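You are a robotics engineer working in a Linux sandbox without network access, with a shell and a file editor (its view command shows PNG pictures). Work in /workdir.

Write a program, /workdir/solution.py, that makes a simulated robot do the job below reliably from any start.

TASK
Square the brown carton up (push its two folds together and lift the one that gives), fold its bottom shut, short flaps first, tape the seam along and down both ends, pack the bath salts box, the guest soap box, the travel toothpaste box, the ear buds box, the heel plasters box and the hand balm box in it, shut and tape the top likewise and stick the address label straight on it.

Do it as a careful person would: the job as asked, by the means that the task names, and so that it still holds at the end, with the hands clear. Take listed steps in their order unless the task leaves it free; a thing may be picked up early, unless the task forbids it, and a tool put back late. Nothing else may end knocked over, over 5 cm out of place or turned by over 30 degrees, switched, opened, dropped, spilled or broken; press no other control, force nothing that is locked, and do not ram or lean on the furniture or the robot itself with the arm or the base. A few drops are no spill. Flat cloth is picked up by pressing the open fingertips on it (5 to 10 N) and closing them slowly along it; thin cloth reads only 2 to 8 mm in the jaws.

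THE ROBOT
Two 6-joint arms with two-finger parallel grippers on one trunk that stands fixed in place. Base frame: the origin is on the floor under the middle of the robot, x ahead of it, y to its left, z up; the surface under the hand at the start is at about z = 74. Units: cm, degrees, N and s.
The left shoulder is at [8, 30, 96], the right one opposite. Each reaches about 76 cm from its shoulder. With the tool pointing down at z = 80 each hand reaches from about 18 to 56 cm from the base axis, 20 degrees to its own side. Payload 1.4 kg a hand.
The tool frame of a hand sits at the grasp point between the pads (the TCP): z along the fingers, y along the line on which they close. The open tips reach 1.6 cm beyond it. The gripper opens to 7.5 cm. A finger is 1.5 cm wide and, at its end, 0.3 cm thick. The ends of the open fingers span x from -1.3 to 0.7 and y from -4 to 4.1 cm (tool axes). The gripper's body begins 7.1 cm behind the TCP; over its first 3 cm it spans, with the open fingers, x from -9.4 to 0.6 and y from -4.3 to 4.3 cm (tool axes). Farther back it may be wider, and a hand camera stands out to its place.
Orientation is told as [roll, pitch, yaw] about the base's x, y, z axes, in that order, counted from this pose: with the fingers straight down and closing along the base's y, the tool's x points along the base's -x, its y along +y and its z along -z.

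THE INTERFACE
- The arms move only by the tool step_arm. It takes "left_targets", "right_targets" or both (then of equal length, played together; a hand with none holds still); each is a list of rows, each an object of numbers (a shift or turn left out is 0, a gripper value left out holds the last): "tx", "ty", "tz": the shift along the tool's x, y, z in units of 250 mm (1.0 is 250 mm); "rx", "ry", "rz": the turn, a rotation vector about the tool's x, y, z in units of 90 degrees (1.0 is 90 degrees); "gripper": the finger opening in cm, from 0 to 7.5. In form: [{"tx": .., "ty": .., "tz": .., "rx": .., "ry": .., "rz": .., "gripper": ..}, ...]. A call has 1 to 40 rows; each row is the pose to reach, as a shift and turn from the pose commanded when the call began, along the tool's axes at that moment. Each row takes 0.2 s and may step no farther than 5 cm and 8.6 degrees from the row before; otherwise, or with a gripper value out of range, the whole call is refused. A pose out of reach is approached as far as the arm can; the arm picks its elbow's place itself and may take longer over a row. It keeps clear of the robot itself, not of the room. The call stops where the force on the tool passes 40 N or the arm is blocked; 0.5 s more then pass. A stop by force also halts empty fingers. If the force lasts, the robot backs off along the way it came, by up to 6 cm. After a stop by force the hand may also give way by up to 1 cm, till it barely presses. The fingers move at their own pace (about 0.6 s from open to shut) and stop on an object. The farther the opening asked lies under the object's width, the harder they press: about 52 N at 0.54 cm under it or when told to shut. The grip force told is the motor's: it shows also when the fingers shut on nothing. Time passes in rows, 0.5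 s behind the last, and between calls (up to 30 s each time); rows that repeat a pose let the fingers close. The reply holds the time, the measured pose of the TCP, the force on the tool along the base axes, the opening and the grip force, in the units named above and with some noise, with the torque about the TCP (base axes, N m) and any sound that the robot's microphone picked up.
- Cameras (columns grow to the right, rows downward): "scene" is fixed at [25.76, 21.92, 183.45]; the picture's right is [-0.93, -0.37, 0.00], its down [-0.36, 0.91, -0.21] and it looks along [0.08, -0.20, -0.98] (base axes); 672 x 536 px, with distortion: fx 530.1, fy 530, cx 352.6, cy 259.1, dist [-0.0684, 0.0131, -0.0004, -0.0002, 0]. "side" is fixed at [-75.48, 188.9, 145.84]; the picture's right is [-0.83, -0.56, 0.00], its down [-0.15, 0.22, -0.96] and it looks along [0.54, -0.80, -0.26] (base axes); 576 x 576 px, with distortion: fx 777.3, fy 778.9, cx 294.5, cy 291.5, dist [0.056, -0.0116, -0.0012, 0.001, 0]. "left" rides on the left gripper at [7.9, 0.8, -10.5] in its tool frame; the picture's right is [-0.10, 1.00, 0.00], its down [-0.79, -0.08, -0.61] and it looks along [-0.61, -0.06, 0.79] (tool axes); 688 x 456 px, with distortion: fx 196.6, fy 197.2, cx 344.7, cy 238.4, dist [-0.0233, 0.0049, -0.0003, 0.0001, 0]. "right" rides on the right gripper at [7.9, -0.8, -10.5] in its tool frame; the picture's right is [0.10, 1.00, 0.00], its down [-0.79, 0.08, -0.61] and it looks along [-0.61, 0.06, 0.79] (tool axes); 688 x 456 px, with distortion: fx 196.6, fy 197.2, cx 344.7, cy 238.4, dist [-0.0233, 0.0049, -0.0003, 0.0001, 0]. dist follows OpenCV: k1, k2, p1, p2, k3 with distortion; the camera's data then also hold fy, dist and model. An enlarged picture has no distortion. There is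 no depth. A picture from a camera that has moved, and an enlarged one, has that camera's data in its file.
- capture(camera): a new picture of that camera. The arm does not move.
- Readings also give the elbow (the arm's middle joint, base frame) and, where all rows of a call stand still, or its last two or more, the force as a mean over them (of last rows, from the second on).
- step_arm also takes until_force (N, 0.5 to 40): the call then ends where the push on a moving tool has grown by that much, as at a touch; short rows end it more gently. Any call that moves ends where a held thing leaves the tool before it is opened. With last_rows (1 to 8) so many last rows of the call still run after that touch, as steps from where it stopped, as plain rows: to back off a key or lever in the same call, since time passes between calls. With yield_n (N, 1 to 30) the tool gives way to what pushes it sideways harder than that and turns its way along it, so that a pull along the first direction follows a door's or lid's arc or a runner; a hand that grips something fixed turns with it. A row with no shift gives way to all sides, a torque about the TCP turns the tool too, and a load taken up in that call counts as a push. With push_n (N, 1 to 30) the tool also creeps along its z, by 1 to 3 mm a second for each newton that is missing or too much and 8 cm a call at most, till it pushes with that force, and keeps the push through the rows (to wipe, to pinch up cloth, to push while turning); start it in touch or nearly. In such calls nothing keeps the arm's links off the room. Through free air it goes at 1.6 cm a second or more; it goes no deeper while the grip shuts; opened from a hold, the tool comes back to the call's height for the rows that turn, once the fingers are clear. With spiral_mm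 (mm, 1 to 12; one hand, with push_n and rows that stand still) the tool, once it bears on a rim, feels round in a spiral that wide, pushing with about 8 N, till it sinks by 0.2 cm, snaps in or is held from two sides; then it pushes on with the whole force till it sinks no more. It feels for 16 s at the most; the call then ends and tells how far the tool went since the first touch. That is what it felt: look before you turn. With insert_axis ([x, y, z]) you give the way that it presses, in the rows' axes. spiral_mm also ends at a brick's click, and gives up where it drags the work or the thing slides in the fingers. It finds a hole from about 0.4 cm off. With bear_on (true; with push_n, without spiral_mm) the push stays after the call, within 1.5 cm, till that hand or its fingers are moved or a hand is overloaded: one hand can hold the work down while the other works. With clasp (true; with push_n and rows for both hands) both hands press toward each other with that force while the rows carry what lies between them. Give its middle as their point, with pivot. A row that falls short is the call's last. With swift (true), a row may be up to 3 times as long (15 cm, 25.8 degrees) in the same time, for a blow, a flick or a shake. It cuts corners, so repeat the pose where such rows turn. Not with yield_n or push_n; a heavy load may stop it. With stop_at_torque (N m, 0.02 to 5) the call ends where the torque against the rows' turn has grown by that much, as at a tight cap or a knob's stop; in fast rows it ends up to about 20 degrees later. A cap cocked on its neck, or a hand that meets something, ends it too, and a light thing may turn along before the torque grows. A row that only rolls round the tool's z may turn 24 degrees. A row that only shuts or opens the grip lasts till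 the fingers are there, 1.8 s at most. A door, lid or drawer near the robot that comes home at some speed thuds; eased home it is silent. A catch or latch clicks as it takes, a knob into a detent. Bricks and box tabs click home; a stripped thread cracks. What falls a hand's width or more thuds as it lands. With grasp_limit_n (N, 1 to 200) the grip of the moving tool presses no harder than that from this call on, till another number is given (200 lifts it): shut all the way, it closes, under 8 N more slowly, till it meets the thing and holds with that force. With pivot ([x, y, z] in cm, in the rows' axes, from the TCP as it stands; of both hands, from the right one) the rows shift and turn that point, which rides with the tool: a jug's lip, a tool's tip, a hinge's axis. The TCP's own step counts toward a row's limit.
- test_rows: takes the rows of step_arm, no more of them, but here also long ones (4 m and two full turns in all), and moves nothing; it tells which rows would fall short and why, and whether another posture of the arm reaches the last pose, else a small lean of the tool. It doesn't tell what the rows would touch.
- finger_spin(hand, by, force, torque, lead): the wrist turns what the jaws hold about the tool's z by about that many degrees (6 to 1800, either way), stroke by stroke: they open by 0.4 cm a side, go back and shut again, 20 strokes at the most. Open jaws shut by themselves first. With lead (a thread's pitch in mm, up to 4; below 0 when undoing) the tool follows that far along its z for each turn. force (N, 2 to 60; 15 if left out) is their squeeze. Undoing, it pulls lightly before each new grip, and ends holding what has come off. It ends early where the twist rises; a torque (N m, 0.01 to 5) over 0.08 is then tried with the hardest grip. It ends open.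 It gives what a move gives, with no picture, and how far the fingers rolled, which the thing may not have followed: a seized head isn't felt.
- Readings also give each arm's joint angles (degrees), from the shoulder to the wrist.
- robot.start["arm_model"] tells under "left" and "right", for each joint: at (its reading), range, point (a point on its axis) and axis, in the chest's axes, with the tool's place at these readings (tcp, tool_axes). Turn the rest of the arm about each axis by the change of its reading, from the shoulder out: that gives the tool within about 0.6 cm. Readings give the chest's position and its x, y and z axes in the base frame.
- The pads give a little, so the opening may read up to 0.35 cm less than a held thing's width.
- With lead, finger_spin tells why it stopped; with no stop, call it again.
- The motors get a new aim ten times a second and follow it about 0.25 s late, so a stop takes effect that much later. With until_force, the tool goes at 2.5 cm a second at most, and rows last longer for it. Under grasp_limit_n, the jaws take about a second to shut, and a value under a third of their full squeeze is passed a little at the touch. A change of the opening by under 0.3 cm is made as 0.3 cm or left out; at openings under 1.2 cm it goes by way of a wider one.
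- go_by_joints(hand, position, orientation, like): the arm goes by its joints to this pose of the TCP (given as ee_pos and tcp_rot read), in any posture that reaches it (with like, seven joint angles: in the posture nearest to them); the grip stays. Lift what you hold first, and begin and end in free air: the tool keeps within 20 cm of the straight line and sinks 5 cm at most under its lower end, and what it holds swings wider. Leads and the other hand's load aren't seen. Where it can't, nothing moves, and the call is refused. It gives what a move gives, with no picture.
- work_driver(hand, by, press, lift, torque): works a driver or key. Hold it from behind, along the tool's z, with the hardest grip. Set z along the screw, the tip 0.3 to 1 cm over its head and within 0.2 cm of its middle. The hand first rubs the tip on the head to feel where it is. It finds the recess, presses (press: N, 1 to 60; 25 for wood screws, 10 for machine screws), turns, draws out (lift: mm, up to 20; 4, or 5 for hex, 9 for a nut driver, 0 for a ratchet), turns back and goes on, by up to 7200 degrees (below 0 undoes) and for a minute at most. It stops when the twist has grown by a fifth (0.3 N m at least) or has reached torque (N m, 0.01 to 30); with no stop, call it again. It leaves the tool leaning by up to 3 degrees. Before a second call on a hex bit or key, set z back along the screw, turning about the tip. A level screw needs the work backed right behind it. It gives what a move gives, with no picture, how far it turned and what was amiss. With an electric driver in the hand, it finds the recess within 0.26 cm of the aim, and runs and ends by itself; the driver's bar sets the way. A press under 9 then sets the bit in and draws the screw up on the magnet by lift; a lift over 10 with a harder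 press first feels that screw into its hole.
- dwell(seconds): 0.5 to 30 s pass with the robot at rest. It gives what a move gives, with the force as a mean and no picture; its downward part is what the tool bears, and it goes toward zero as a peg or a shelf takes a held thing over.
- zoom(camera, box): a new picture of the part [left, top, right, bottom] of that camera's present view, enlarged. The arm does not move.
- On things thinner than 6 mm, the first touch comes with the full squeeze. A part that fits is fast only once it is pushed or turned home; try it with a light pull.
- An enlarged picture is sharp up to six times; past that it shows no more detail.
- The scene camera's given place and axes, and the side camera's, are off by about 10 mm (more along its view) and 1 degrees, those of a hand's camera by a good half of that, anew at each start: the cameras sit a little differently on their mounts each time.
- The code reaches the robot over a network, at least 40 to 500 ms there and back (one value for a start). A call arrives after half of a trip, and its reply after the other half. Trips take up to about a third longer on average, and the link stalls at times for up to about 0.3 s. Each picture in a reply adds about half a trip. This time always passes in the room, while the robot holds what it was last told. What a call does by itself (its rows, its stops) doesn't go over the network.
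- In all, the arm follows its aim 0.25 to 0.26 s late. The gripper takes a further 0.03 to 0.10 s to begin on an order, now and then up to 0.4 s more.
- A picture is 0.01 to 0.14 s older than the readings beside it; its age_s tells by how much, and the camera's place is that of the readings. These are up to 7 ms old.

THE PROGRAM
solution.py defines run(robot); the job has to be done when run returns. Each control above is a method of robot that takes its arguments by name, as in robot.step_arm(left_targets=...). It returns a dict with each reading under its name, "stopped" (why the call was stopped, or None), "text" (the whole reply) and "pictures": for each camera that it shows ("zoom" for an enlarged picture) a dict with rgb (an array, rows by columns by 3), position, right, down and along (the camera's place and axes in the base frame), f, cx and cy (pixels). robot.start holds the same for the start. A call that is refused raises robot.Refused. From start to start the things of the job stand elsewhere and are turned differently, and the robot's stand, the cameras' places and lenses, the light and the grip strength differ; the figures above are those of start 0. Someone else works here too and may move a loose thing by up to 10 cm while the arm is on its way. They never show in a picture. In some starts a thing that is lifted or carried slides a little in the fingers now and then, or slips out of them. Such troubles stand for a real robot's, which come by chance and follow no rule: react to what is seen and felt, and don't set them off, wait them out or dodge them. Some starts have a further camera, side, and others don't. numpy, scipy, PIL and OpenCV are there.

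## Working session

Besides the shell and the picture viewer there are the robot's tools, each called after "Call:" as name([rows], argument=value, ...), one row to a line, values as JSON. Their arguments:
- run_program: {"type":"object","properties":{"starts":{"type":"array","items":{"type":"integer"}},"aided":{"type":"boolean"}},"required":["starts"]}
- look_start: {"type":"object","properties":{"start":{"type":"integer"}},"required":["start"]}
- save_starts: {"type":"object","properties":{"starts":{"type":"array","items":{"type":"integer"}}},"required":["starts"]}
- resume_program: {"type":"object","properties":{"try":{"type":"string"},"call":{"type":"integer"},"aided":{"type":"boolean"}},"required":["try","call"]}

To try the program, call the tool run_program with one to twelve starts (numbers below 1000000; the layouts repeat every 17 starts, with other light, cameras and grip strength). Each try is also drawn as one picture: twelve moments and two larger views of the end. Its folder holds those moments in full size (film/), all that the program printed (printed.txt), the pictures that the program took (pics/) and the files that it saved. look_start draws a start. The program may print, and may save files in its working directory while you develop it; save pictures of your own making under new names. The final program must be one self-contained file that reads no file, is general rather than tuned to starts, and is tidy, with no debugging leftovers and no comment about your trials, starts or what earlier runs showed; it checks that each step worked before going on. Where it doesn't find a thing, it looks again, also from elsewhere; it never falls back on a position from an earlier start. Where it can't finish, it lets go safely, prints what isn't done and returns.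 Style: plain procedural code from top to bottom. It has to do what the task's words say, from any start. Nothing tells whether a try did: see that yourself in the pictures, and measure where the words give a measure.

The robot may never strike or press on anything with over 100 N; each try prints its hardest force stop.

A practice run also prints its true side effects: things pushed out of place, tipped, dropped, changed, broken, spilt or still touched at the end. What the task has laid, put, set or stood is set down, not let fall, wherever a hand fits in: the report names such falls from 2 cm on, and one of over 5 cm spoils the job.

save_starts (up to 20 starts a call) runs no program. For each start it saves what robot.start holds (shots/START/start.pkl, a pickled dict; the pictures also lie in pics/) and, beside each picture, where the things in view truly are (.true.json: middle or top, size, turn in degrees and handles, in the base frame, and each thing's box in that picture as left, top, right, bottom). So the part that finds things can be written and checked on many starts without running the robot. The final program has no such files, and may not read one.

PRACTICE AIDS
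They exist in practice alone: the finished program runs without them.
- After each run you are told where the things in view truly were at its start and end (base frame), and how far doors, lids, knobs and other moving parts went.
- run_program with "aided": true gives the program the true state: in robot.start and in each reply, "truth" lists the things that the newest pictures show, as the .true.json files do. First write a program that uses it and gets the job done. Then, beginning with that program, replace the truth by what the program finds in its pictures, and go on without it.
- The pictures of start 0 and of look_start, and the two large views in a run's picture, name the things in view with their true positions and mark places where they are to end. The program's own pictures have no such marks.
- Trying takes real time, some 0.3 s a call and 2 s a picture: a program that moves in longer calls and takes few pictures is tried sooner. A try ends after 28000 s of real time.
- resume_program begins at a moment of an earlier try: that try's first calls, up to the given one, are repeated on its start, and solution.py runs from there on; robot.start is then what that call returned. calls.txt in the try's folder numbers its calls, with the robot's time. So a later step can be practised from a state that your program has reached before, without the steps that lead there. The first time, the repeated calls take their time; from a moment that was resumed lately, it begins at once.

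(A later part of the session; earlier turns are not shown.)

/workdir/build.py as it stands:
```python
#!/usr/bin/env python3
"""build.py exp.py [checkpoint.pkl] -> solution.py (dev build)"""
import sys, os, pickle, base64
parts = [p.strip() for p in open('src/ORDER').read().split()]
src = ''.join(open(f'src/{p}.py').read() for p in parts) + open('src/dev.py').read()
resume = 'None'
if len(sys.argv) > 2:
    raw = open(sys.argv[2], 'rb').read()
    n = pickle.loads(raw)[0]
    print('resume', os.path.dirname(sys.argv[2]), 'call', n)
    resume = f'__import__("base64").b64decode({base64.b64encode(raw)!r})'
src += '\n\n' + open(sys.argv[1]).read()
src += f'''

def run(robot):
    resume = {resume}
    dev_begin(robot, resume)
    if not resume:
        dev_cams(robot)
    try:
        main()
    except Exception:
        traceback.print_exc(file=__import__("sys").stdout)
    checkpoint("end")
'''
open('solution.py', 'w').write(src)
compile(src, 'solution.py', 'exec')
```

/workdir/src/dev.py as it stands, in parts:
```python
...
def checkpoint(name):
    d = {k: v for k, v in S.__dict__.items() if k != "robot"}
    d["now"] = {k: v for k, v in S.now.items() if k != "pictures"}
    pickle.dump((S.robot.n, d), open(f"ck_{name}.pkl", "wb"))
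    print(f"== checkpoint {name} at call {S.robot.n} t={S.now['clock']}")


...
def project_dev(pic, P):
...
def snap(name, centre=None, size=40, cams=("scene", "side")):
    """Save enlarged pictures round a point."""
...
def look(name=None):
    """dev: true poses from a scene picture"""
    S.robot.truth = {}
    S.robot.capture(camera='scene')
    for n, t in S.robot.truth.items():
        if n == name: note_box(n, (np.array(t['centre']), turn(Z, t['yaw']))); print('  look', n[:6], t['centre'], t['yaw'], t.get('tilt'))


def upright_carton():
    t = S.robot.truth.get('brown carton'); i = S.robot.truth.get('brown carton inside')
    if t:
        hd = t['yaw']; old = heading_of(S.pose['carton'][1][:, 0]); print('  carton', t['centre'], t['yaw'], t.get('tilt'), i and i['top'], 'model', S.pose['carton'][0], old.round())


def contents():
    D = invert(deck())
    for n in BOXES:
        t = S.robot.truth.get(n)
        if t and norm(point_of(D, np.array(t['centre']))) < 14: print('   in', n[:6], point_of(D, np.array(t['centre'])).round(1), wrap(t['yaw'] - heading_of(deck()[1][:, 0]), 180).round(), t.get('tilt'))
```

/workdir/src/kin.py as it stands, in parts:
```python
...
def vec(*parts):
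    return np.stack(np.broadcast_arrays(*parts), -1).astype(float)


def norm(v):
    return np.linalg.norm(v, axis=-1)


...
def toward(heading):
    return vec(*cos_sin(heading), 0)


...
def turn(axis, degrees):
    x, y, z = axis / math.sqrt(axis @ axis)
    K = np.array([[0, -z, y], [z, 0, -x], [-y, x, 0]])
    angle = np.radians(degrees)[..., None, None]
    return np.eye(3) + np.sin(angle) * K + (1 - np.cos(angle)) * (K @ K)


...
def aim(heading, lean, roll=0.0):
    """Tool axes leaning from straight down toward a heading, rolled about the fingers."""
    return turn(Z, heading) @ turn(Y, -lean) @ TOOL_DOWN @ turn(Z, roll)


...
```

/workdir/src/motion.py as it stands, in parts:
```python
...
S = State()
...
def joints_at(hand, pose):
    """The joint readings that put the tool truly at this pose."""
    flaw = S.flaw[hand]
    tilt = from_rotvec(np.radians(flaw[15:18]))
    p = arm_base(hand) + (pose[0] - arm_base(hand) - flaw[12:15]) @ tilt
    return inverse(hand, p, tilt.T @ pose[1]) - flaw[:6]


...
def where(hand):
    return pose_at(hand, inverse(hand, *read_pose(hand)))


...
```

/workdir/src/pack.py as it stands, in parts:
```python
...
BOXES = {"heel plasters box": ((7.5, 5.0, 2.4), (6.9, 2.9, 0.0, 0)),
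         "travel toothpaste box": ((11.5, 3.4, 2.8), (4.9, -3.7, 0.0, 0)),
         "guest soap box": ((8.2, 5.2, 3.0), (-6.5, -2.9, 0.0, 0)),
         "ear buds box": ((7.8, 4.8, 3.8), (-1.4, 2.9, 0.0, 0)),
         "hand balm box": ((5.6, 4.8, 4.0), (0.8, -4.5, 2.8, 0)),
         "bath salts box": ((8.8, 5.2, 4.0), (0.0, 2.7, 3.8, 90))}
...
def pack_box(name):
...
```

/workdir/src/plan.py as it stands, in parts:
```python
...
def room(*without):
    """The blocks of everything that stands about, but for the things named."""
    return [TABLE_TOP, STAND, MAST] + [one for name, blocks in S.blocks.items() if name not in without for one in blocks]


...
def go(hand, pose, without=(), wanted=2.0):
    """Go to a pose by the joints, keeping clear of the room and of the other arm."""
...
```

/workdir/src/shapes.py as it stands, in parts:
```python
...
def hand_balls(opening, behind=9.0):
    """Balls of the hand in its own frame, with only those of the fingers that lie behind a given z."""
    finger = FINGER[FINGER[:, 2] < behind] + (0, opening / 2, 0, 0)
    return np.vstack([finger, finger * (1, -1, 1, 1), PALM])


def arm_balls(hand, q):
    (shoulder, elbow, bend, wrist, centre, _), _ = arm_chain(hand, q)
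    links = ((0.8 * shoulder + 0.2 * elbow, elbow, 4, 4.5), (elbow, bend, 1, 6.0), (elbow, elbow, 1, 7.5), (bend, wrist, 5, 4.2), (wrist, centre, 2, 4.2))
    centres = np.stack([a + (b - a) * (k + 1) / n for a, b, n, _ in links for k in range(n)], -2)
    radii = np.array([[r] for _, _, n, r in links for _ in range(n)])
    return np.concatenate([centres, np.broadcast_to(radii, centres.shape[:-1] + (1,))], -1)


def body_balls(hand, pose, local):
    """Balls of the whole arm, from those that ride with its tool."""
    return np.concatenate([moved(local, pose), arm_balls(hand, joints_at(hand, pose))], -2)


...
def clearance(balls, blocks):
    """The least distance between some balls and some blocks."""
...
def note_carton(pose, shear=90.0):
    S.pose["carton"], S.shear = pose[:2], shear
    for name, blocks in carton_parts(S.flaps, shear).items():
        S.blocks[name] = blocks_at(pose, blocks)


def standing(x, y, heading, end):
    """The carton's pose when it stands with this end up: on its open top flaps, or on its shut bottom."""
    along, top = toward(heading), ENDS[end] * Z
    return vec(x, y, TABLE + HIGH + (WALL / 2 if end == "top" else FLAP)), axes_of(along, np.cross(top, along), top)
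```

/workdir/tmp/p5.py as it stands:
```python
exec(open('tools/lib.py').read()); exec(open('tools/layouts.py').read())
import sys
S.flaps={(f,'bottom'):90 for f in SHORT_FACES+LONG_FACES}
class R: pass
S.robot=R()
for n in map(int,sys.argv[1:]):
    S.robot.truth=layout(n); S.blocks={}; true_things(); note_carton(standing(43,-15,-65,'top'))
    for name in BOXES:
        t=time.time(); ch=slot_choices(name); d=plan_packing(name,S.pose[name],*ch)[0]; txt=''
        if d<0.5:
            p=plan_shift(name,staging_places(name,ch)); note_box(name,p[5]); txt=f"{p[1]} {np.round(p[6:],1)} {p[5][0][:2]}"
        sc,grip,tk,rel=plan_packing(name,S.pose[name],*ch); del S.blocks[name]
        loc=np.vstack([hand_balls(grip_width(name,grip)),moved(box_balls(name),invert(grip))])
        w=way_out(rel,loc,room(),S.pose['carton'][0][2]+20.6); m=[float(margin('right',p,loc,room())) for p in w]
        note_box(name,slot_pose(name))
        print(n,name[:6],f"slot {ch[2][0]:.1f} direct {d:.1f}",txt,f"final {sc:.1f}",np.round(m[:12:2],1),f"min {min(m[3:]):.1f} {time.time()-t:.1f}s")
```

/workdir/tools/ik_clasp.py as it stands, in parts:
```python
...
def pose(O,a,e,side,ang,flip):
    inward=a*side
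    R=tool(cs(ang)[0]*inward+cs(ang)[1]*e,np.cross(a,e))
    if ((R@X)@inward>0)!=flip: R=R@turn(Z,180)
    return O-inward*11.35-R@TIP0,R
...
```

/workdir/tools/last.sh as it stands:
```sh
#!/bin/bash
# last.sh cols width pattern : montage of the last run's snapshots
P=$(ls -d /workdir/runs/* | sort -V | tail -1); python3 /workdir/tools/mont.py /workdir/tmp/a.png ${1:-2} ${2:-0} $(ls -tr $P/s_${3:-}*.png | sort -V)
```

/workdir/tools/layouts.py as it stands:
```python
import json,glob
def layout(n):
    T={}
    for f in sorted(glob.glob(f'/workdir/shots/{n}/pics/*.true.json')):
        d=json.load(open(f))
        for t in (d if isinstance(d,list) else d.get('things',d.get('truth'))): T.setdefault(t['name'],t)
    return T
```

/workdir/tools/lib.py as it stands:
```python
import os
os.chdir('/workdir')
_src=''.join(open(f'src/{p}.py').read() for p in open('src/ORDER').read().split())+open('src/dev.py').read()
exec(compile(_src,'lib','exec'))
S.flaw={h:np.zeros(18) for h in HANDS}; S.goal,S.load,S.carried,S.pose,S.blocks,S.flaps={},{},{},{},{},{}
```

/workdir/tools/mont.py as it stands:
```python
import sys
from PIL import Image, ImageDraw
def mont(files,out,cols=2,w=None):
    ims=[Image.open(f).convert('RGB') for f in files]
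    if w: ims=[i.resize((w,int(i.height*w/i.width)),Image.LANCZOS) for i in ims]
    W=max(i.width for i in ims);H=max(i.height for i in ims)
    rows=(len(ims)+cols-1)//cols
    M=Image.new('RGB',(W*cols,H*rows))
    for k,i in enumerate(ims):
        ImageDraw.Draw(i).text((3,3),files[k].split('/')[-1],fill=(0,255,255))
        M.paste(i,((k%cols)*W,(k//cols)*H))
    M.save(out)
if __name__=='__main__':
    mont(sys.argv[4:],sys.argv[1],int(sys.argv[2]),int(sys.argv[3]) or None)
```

```bash
cd /workdir && cat > exp/e46.py <<'EOF'
def main():
    look(); upright_carton()
    snap('a',vec(36,0,86),55)
    S.now=S.robot.dwell(seconds=0.5)
    P=where('left'); B=body_balls('left',P,hand_balls(1)); print(P[0],joints_at('left',P))
    d=np.array([clearance(b[None],room()[3:]) for b in B]); k=d.argmin(); print(k,len(B),B[k],d[k])
    import pickle; pickle.dump(B,open('B.pkl','wb'))
    for cam in ('side',):
        c=S.cams[cam]; u=project_dev(c,vec(36,0,90))[0].round().astype(int)
        z=S.robot.zoom(camera=cam,box=[int(u[0]-110),int(u[1]-110),int(u[0]+110),int(u[1]+90)])['pictures']['zoom']; im=z['rgb'].copy()
        for b in B[38:]:
            p=project_dev(z,b[:3])[0]; cv2.circle(im,(int(p[0]),int(p[1])),int(b[3]*z['f']/norm(b[:3]-z['position'])),(0,255,0),1)
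        Image.fromarray(im).save('s_b.png')
EOF
python3 build.py exp/e46.py runs/065_start5/ck_hee.pkl
```

```text
resume runs/065_start5 call 296
```

Call:
resume_program(try="runs/065_start5", call=303, aided=true)

```text
start 5: the program ran to its end; ended at 665 s after 5 calls; force stops 0; side effects: parcel left top is still touched; picture: runs/066_start5/film.png
truly, at the start (base frame, cm): brown carton middle [50.3, 3.5, 74.2], turned -90.0 degrees; bath salts box middle [52.3, 31.6, 76.0], turned -140.0 degrees; brown carton inside top [45.8, 3.5, 81.8], turned -90.0 degrees; guest soap box middle [43.6, 20.6, 75.5], turned 149.0 degrees; travel toothpaste box middle [70.2, 3.2, 75.4], turned -93.0 degrees; ear buds box middle [60.4, -30.4, 75.9], turned 28.0 degrees; heel plasters box middle [54.5, 46.1, 75.2], turned -149.0 degrees; hand balm box middle [46.7, -31.2, 76.0], turned -75.0 degrees; address label middle [69.8, 25.5, 81.5], turned -74.0 degrees; brown carton back bottom flap middle [41.3, -11.5, 75.1], turned to 0.0 degrees (shut 90.0, open 0.0); brown carton right bottom flap middle [41.7, -15.0, 74.4], turned to -0.0 degrees (shut 90.0, open 0.0); brown carton back wall middle [50.2, -11.5, 75.1], turned to 178.0 degrees (shut 90.0, open 0.0); brown carton front bottom flap middle [41.4, 3.5, 74.2], turned to 0.0 degrees (shut 90.0, open 0.0); brown carton left bottom flap middle [41.8, 7.0, 74.8], turned to 0.0 degrees (shut 90.0, open 0.0); brown carton left wall middle [50.3, 7.0, 74.8], turned to 2.0 degrees (shut 90.0, open 0.0); brown carton back top flap middle [59.1, -11.5, 75.1], turned to 0.0 degrees (shut 90.0, open 0.0)
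truly, at the end (base frame, cm): brown carton middle [49.5, -12.5, 79.2], turned -58.0 degrees; bath salts box middle [52.3, 31.6, 76.0], turned -140.0 degrees; brown carton inside top [43.0, -16.6, 74.8], turned -58.0 degrees; guest soap box middle [43.6, 21.0, 75.5], turned 151.0 degrees; travel toothpaste box middle [71.9, 1.3, 75.4], turned -96.0 degrees; ear buds box middle [60.4, -30.4, 75.9], turned 28.0 degrees; heel plasters box middle [49.1, -20.8, 75.9], turned -60.0 degrees; hand balm box middle [47.4, -31.8, 76.0], turned -70.0 degrees; address label middle [69.8, 25.5, 81.5], turned -74.0 degrees; brown carton right top flap middle [49.2, -26.3, 87.7], turned to -0.1 degrees (shut 90.0, open 0.0); brown carton front top flap middle [49.4, -12.5, 88.1], turned to 1.4 degrees (shut 90.0, open 0.0); brown carton left wall middle [37.2, -7.4, 79.2], turned to 87.4 degrees (shut 90.0, open 0.0); brown carton back top flap middle [36.9, -21.2, 88.1], turned to 0.6 degrees (shut 90.0, open 0.0); brown carton left top flap middle [37.4, -7.7, 87.7], turned to 4.9 degrees (shut 90.0, open 0.0); brown carton left bottom flap middle [39.4, -10.5, 74.6], turned to 91.2 degrees (shut 90.0, open 0.0); brown carton right wall middle [49.2, -26.3, 79.2], turned to 87.4 degrees (shut 90.0, open 0.0)
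truly, parts that move: brown carton back bottom flap turns from 90 (shut) to 0 (open) degrees: 0 at the start, 0 to 90.3 on the way, 90.3 at the end; brown carton right bottom flap turns from 90 (shut) to 0 (open) degrees: -0 at the start, -0 to 90 on the way, 89.9 at the end; brown carton back wall turns from 90 (shut) to 0 (open) degrees: 178 at the start, 92.6 to 178 on the way, 92.6 at the end; brown carton front bottom flap turns from 90 (shut) to 0 (open) degrees: 0 at the start, 0 to 90.2 on the way, 90.2 at the end; brown carton left bottom flap turns from 90 (shut) to 0 (open) degrees: 0 at the start, 0 to 91.2 on the way, 91.2 at the end; brown carton left wall turns from 90 (shut) to 0 (open) degrees: 2 at the start, 2 to 87.4 on the way, 87.4 at the end; brown carton back top flap turns from 90 (shut) to 0 (open) degrees: 0 at the start, 0 to 0.6 on the way, 0.6 at the end; brown carton right top flap turns from 90 (shut) to 0 (open) degrees: -0.1 at the start, -0.1 to -0.1 on the way, -0.1 at the end
  carton [49.5, -12.5, 79.2] -58.0 90 [43.0, -16.6, 74.8] model [ 43.48 -15.04  79.22] -65.0
[35.72  3.43 79.05] [ -56.87   44.78   95.09   50.08  -51.31 -102.35]
77 78 [27.7  -3.24 92.59  4.2 ] 2.2762823070530773
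== checkpoint end at call 301 t=665.0
```

```bash
cd /workdir && tools/last.sh 1 1000
```

```text
(no output)
```

View /workdir/tmp/a.png

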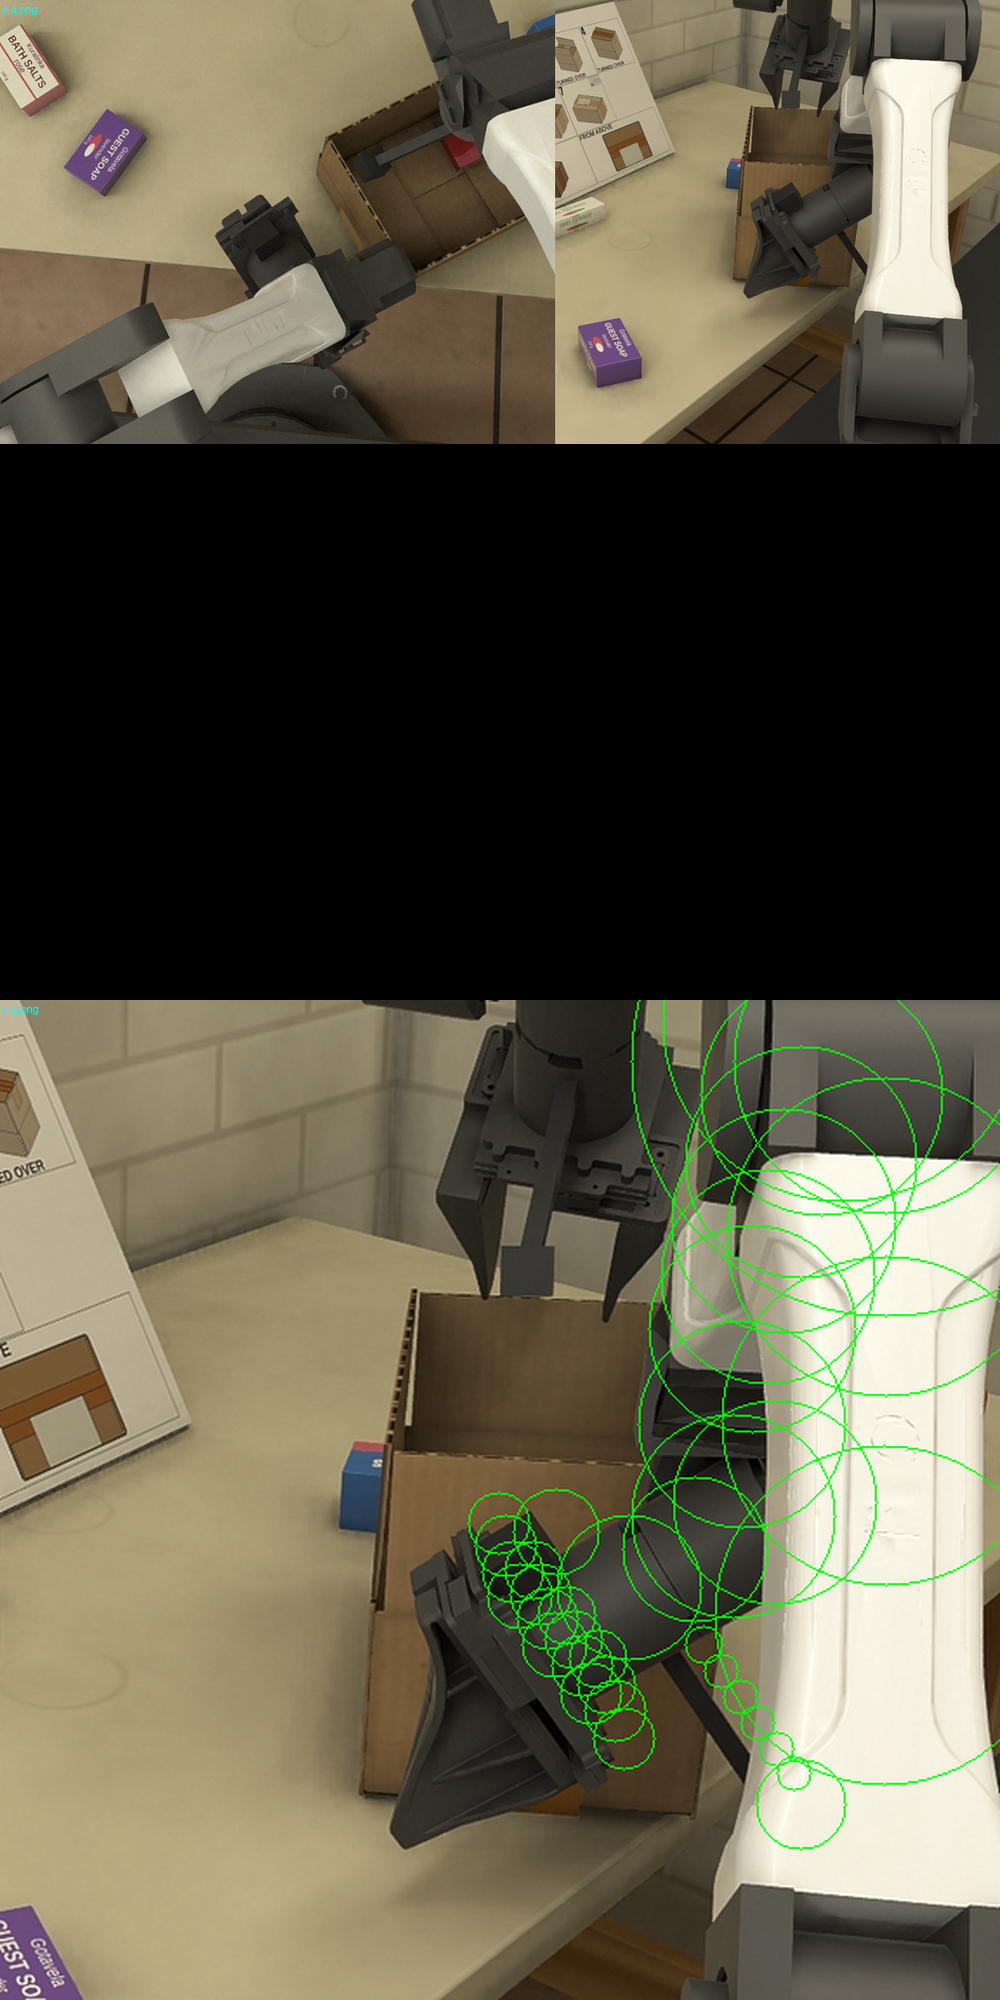

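```bash
cd /workdir && python3 - <<'EOF'
s=open('src/shapes.py').read()
old=s[s.index("    links = ((0.8"):s.index("    centres = np.stack([a + (b - a)")]
new='''    motor = centre + 6.2 * turn(Z, q[..., 0]) @ turn(Y, q[..., 1:4].sum(-1) - 180) @ X
    links = ((0.8 * shoulder + 0.2 * elbow, elbow, 4, 4.5), (elbow, bend, 1, 6.0), (elbow, elbow, 1, 7.5),
             (bend, wrist, 5, 4.2), (wrist, centre, 2, 4.2), (wrist, motor, 2, 3.6))
'''
s=s.replace(old,new)
open('src/shapes.py','w').write(s)
EOF
cat > exp/e45.py <<'EOF'
def main():
    for name in list(BOXES)[FIRST:]:
        pack_box(name)
        look(); contents(); upright_carton()
        t=S.robot.truth.get('brown carton')
        if t: note_carton(standing(*(np.array(t['centre'])-7.675*toward(t['yaw']+90))[:2]+vec(0.06,0.04),t['yaw'],'top'),90)
        checkpoint(name[:3])
    go('right',(vec(30,-45,100),aim(0,20)))
    look(); contents(); snap('z',S.pose['carton'][0],35)
FIRST=1
EOF
python3 tmp/p5.py 5 && python3 build.py exp/e45.py runs/065_start5/ck_hee.pkl
```

```text
5 heel p slot 0.6 direct -6.4 left [1.5 1.4 1. ] [40.  3.] final 1.0 [0.3 0.7 0.8 1.1 2.4 2.6] min 0.7 1.0s
5 travel slot -0.1 direct -6.4 left [-0.1  1.1  1. ] [40.  7.] final 1.0 [0.3 0.9 2.2 2.7 2.5 2.7] min 1.5 0.8s
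5 guest  slot -0.2 direct -6.4 left [1.5 1.5 1. ] [40.  3.] final 1.0 [0.1 0.3 1.  2.  2.5 2.6] min 0.5 1.4s
5 ear bu slot 0.7 direct -2.2 right [1.5 1.5 1. ] [40.  7.] final 1.0 [0.6 1.3 2.3 2.4 2.6 2.5] min 1.9 1.0s
5 hand b slot 1.5 direct -1.2 right [1.5 1.5 1. ] [40.  7.] final 1.0 [0.6 2.3 2.5 2.5 2.6 3. ] min 2.5 1.9s
5 bath s slot 1.3 direct -6.4 left [1.5 1.4 1. ] [40.  7.] final 1.0 [0.4 0.7 2.5 2.6 2.7 2.8] min 1.7 1.0s
resume runs/065_start5 call 296
```

Call:
resume_program(try="runs/065_start5", call=296, aided=true)

```text
start 5: the program ran to its end; ended at 922 s after 108 calls; force stops 1, the hardest at 56 N; side effects: parcel salts is still touched; parcel soap was dropped, not set down; guest soap box was let fall 11 cm into its place; picture: runs/067_start5/film.png
truly, at the start (base frame, cm): brown carton middle [50.3, 3.5, 74.2], turned -90.0 degrees; bath salts box middle [52.3, 31.6, 76.0], turned -140.0 degrees; brown carton inside top [45.8, 3.5, 81.8], turned -90.0 degrees; guest soap box middle [43.6, 20.6, 75.5], turned 149.0 degrees; travel toothpaste box middle [70.2, 3.2, 75.4], turned -93.0 degrees; ear buds box middle [60.4, -30.4, 75.9], turned 28.0 degrees; heel plasters box middle [54.5, 46.1, 75.2], turned -149.0 degrees; hand balm box middle [46.7, -31.2, 76.0], turned -75.0 degrees; address label middle [69.8, 25.5, 81.5], turned -74.0 degrees; brown carton back bottom flap middle [41.3, -11.5, 75.1], turned to 0.0 degrees (shut 90.0, open 0.0); brown carton right bottom flap middle [41.7, -15.0, 74.4], turned to -0.0 degrees (shut 90.0, open 0.0); brown carton back wall middle [50.2, -11.5, 75.1], turned to 178.0 degrees (shut 90.0, open 0.0); brown carton front bottom flap middle [41.4, 3.5, 74.2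], turned to 0.0 degrees (shut 90.0, open 0.0); brown carton left bottom flap middle [41.8, 7.0, 74.8], turned to 0.0 degrees (shut 90.0, open 0.0); brown carton left wall middle [50.3, 7.0, 74.8], turned to 2.0 degrees (shut 90.0, open 0.0); brown carton back top flap middle [59.1, -11.5, 75.1], turned to 0.0 degrees (shut 90.0, open 0.0)
truly, at the end (base frame, cm): brown carton middle [46.4, -1.1, 79.2], turned -47.0 degrees; bath salts box middle [32.7, -45.7, 97.4], turned 177.0 degrees; brown carton inside top [40.8, -6.4, 74.8], turned -47.0 degrees; guest soap box middle [42.3, -9.7, 77.3], turned 144.0 degrees; travel toothpaste box middle [40.7, -13.7, 76.1], turned -40.0 degrees; ear buds box middle [41.5, -1.4, 76.6], turned -46.0 degrees; heel plasters box middle [48.4, -9.0, 75.9], turned -36.0 degrees; hand balm box middle [46.0, -6.7, 79.1], turned 133.0 degrees; address label middle [69.8, 25.5, 81.5], turned -74.0 degrees; red tape gun middle [45.7, -49.8, 76.9], turned 62.0 degrees; brown carton back top flap middle [35.6, -12.2, 88.1], turned to -1.4 degrees (shut 90.0, open 0.0); brown carton right top flap middle [48.8, -14.8, 87.7], turned to -0.1 degrees (shut 90.0, open 0.0); brown carton back wall middle [35.7, -12.2, 79.2], turned to 92.6 degrees (shut 90.0, open 0.0); brown carton left top flap middle [36.0, -1.0, 85.2], turned to 70.7 degrees (shut 90.0, open 0.0); brown carton left wall middle [33.4, 1.5, 79.2], turned to 87.4 degrees (shut 90.0, open 0.0); brown carton front top flap middle [46.5, -1.1, 88.1], turned to -1.5 degrees (shut 90.0, open 0.0)
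truly, parts that move: brown carton back bottom flap turns from 90 (shut) to 0 (open) degrees: 0 at the start, 0 to 90.3 on the way, 90.1 at the end; brown carton right bottom flap turns from 90 (shut) to 0 (open) degrees: -0 at the start, -0 to 90 on the way, 89.9 at the end; brown carton back wall turns from 90 (shut) to 0 (open) degrees: 178 at the start, 92.6 to 178 on the way, 92.6 at the end; brown carton front bottom flap turns from 90 (shut) to 0 (open) degrees: 0 at the start, 0 to 90.2 on the way, 90.1 at the end; brown carton left bottom flap turns from 90 (shut) to 0 (open) degrees: 0 at the start, 0 to 91.2 on the way, 89.9 at the end; brown carton left wall turns from 90 (shut) to 0 (open) degrees: 2 at the start, 2 to 87.4 on the way, 87.4 at the end; brown carton back top flap turns from 90 (shut) to 0 (open) degrees: 0 at the start, -3.8 to 0.6 on the way, -1.4 at the end; brown carton right top flap turns from 90 (shut) to 0 (open) degrees: -0.1 at the start, -0.1 to -0.1 on the way, -0.1 at the end
 F=[-1. -0. -3.] gap=4.79
8.7
  look ear bu [40.6, 11.8, 75.9] 19.0 0
pack ear buds box -2.2 0.7 [0.12 0.   1.96] (hd 19 lean 18 q [56.  8. 30.]) (hd -22 lean 20 q [38. 15. 76.])
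356 at r tip=[41.6 12.9 76.6] lag=[-0.2 -0.7 -0.2] F=[-0. 0. 2.] gap=6.97
358 up r tip=[41.3 12.3 79.5] lag=[ 0. -0.2 0.9] F=[-2. -0. -2.] gap=4.79
8.7
360 in r tip=[45.5 -6.5 78.2] lag=[-0.2 -0.6 0.2] F=[-2. -2. 4.] gap=4.69
   in heel p [4.6 3.1 1.2] 15.0 0
   in travel [ 3.  -4.7  1.5] 6.0 4
   in guest  [ 0.7 -4.4  4.2] 7.0 4
   in ear bu [-5.6  2.6  1.9] 3.0 5
  carton [46.6, -2.9, 79.2] -42.0 90 [41.5, -8.7, 74.8] model [43.73 -9.59 79.22] -45.0
== checkpoint ear at call 365 t=829.8
pack hand balm box 1.0 1.5 [-0.   0.1  2.2] (hd 0 lean 0 q [ 54.  -1. -15.]) (hd 0 lean 0 q [ 56.  -1. -18.])
368 at r tip=[ 46.2 -31.3 74.5] lag=[0.7 0.2 2.1] F=[ 5. -0. 4.] gap=7.0
370 up r tip=[ 45.6 -31.  77.7] lag=[ 1.3 -0.1 2.9] F=[ 1. 1. -3.] gap=3.93
12.7
372 in r tip=[ 39.6 -11.4 80.7] lag=[-0.3 -0.7 0.6] F=[-4. -2. 2.] gap=3.93
   in heel p [6.3 3.3 1.2] 10.0 0
   in travel [ 4.2 -4.4  1.5] 4.0 4
   in guest  [ 3.3 -4.   4.3] 7.0 4
   in ear bu [-4.   3.5  1.9] 0.0 5
   in hand b [ 0.4 -2.5  8.4] 1.0 86
  carton [45.9, -2.6, 79.2] -43.0 90 [40.7, -8.2, 74.8] model [41.52 -8.56 79.22] -42.0
== checkpoint han at call 377 t=863.4
shift bath salts box left [1.5 1.2 0.7] (hd 40 lean 36 q [  8. -23. -39.]) (hd -20 lean 36 q [-10.  -3.  -6.]) [44. 11. 76.]
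380 at l tip=[51.4 31.2 75.7] lag=[ 0.1 -0.2 0.9] F=[1. 1. 2.] gap=6.99
382 up l tip=[50.7 31.2 78.7] lag=[ 0.8 -0.2 1.9] F=[-0. -0. -5.] gap=5.13
11.8
  look bath s [43.6, 11.4, 76.0] 159.0 0
pack bath salts box 0.2 1.2 [-3.87  0.    1.89] (hd -21 lean 30 q [68. 28. 75.]) (hd 33 lean 31 q [ 12.  -1. -16.])
391 at r tip=[41. 13.1 76.3] lag=[-0.1 -0.7 0.2] F=[ -6. -10.  2.] gap=7.04
393 up r tip=[40.5 12.4 78.4] lag=[0.4 0. 2.1] F=[ 1. 2. -3.] gap=5.15
9.3
395 in r tip=[41.8 -7.2 84.1] lag=[-1.2 -1. -1.6] F=[-3. -4. 12.] gap=5.15
   in heel p [6.2 4.6 1.2] 7.0 0
   in travel [ 3.8 -4.1  1.4] 3.0 0
   in guest  [ 2.2 -0.   2.6] 7.0 91
   in ear bu [-4.1  5.5  1.9] -3.0 5
   in hand b [2.9 4.7 4.4] -4.0 180
  carton [46.4, -1.1, 79.2] -47.0 90 [40.8, -6.4, 74.8] model [40.73 -8.17 79.22] -43.0
== checkpoint bat at call 400 t=917.6
   in heel p [7.1 3.7 1.2] 11.0 0
   in travel [ 5.3 -5.2  1.4] 7.0 0
   in guest  [ 3.5 -1.3  2.6] 11.0 91
   in ear bu [-3.1  3.8  1.9] 1.0 5
   in hand b [3.8 3.5 4.4] 0.0 180
== checkpoint end at call 404 t=921.7
```

```bash
cd /workdir && head -c 2600 runs/067_start5/printed.txt; tools/last.sh 2 760
```

```text
shift travel toothpaste box left [-0.1  1.1  1. ] (hd -50 lean 55 q [11. 30. 34.]) (hd 0 lean 54 q [-33. -37. -35.]) [40.   7.  75.4]
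299 at l tip=[70.4 6.1 75.4] lag=[-0. -0.1 -0. ] F=[-10.  2.  3.] gap=6.99
301 up l tip=[69.8 6.3 77.8] lag=[ 0.5 -0.3 1.6] F=[ 0. -1. -2.] gap=3.37
11.7
  look travel [41.4, 6.8, 75.4] 0.0 0
pack travel toothpaste box 1.0 -0.3 [-1.94  0.    1.52] (hd 0 lean 12 q [54.  8. 46.]) (hd -98 lean 14 q [54. 12. 81.])
310 at r tip=[39.9 6.9 75.5] lag=[ 0.1 -0.1 -0.1] F=[-5. -6. 3.] gap=7.0
312 up r tip=[39.7 6.5 78.7] lag=[0.3 0.2 0.7] F=[ 1. -0. -4.] gap=3.33
11.0
314 in r tip=[ 41.5 -19.6 77.3] lag=[ 0.1 -0.1 -0. ] F=[-2. 1. 1.] gap=3.33
   in heel p [6.5 2.8 1.2] -2.0 0
   in travel [ 5.  -3.6  1.4] 0.0 0
  carton [50.4, -11.5, 79.2] -65.0 90 None model [ 43.48 -15.04  79.22] -65.0
== checkpoint tra at call 319 t=703.4
shift guest soap box left [1.5 1.5 1. ] (hd -29 lean 42 q [-25.  15.  16.]) (hd -20 lean 42 q [-19.  -7. -10.]) [44.   7.  75.5]
322 at l tip=[43.5 21. 75.1] lag=[ 0.1 -0.1 0.5] F=[0. 1. 2.] gap=7.04
324 up l tip=[43.1 21. 78.6] lag=[ 0.4 -0.  0.9] F=[-0. 1. -4.] gap=5.19
12.6
  look guest  [43.6, 7.2, 75.5] 159.0 0
pack guest soap box 1.0 -0.6 [-3.52  0.    1.42] (hd -21 lean 42 q [ 43.  41. -97.]) (hd -65 lean 42 q [ 71.  34. -52.])
334 at r tip=[41.1 8.2 75.7] lag=[ 0. -0.1 -0.1] F=[-0. -2. 1.] gap=7.04
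336 up r tip=[40.9 7.6 78.6] lag=[0.2 0.5 1. ] F=[ 3. 4. -3.] gap=5.19
12.0
338 in r tip=[39.5 -9.9 89.2] lag=[ -2.3  2. -11.4] F=[ 5. 1. 28.] gap=5.19
  [call 341 heard: thud]
  [call 341 step_arm: stopped in row 2 (right hand): the force on the tool passed its limit at 56 N (the readings are from after the]
   in heel p [-1.5  7.   1.2] 34.0 0
   in travel [1.4 0.2 1.5] 23.0 4
   in guest  [-0.8 -0.2  4.2] 23.0 4
  carton [49.1, -4.2, 79.2] -45.0 90 [43.7, -9.6, 74.8] model [ 43.5  -14.7   79.22] -65.0
== checkpoint gue at call 343 t=768.9
shift ear buds box right [ 1.5  0.7 -0.6] (hd 28 lean 42 q [  9. -21. -25.]) (hd 20 lean 42 q [ 8. 21. 27.]) [40.  11.  75.9]
346 at r tip=[ 61.5 -29.2 75.2] lag=[ 1. -0.1 1.2] F=[-6. -0. 9.] gap=6.97
348 up r tip=[ 61. -29.4 77.1] lag=[1.5 0.1 3.3] F=[-1. -0. -3.] gap=4.79
8.7
  look ear bu [40.6, 11.8, 75.9] 19.0 0
pack ear buds box -2.2 0.7 [0.12 0.   1.96] (hd 19 lean 18 q [56.  8. 30.]) (hd -22 lean 20 q [38. 15. 76.])
356 at r tip=[41.6 12.9 76.6] lag=[-0.2 -0.7 -0.2] F=[-0. 0. 2.] gap=6.97
358 up r tip=[41.3 12.3 79.5] lag=[ 0. -0.2 0.9] F=[-2. -0. -2.] gap=4.79
8.7
360 in r tip=[45.5 -6.5 78.2] lag=[-0.2 -0.6 0.2] F=[-2. -2. 4.] gap=4.69
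   in heel p [4.6 3.1 1.2] 1
```

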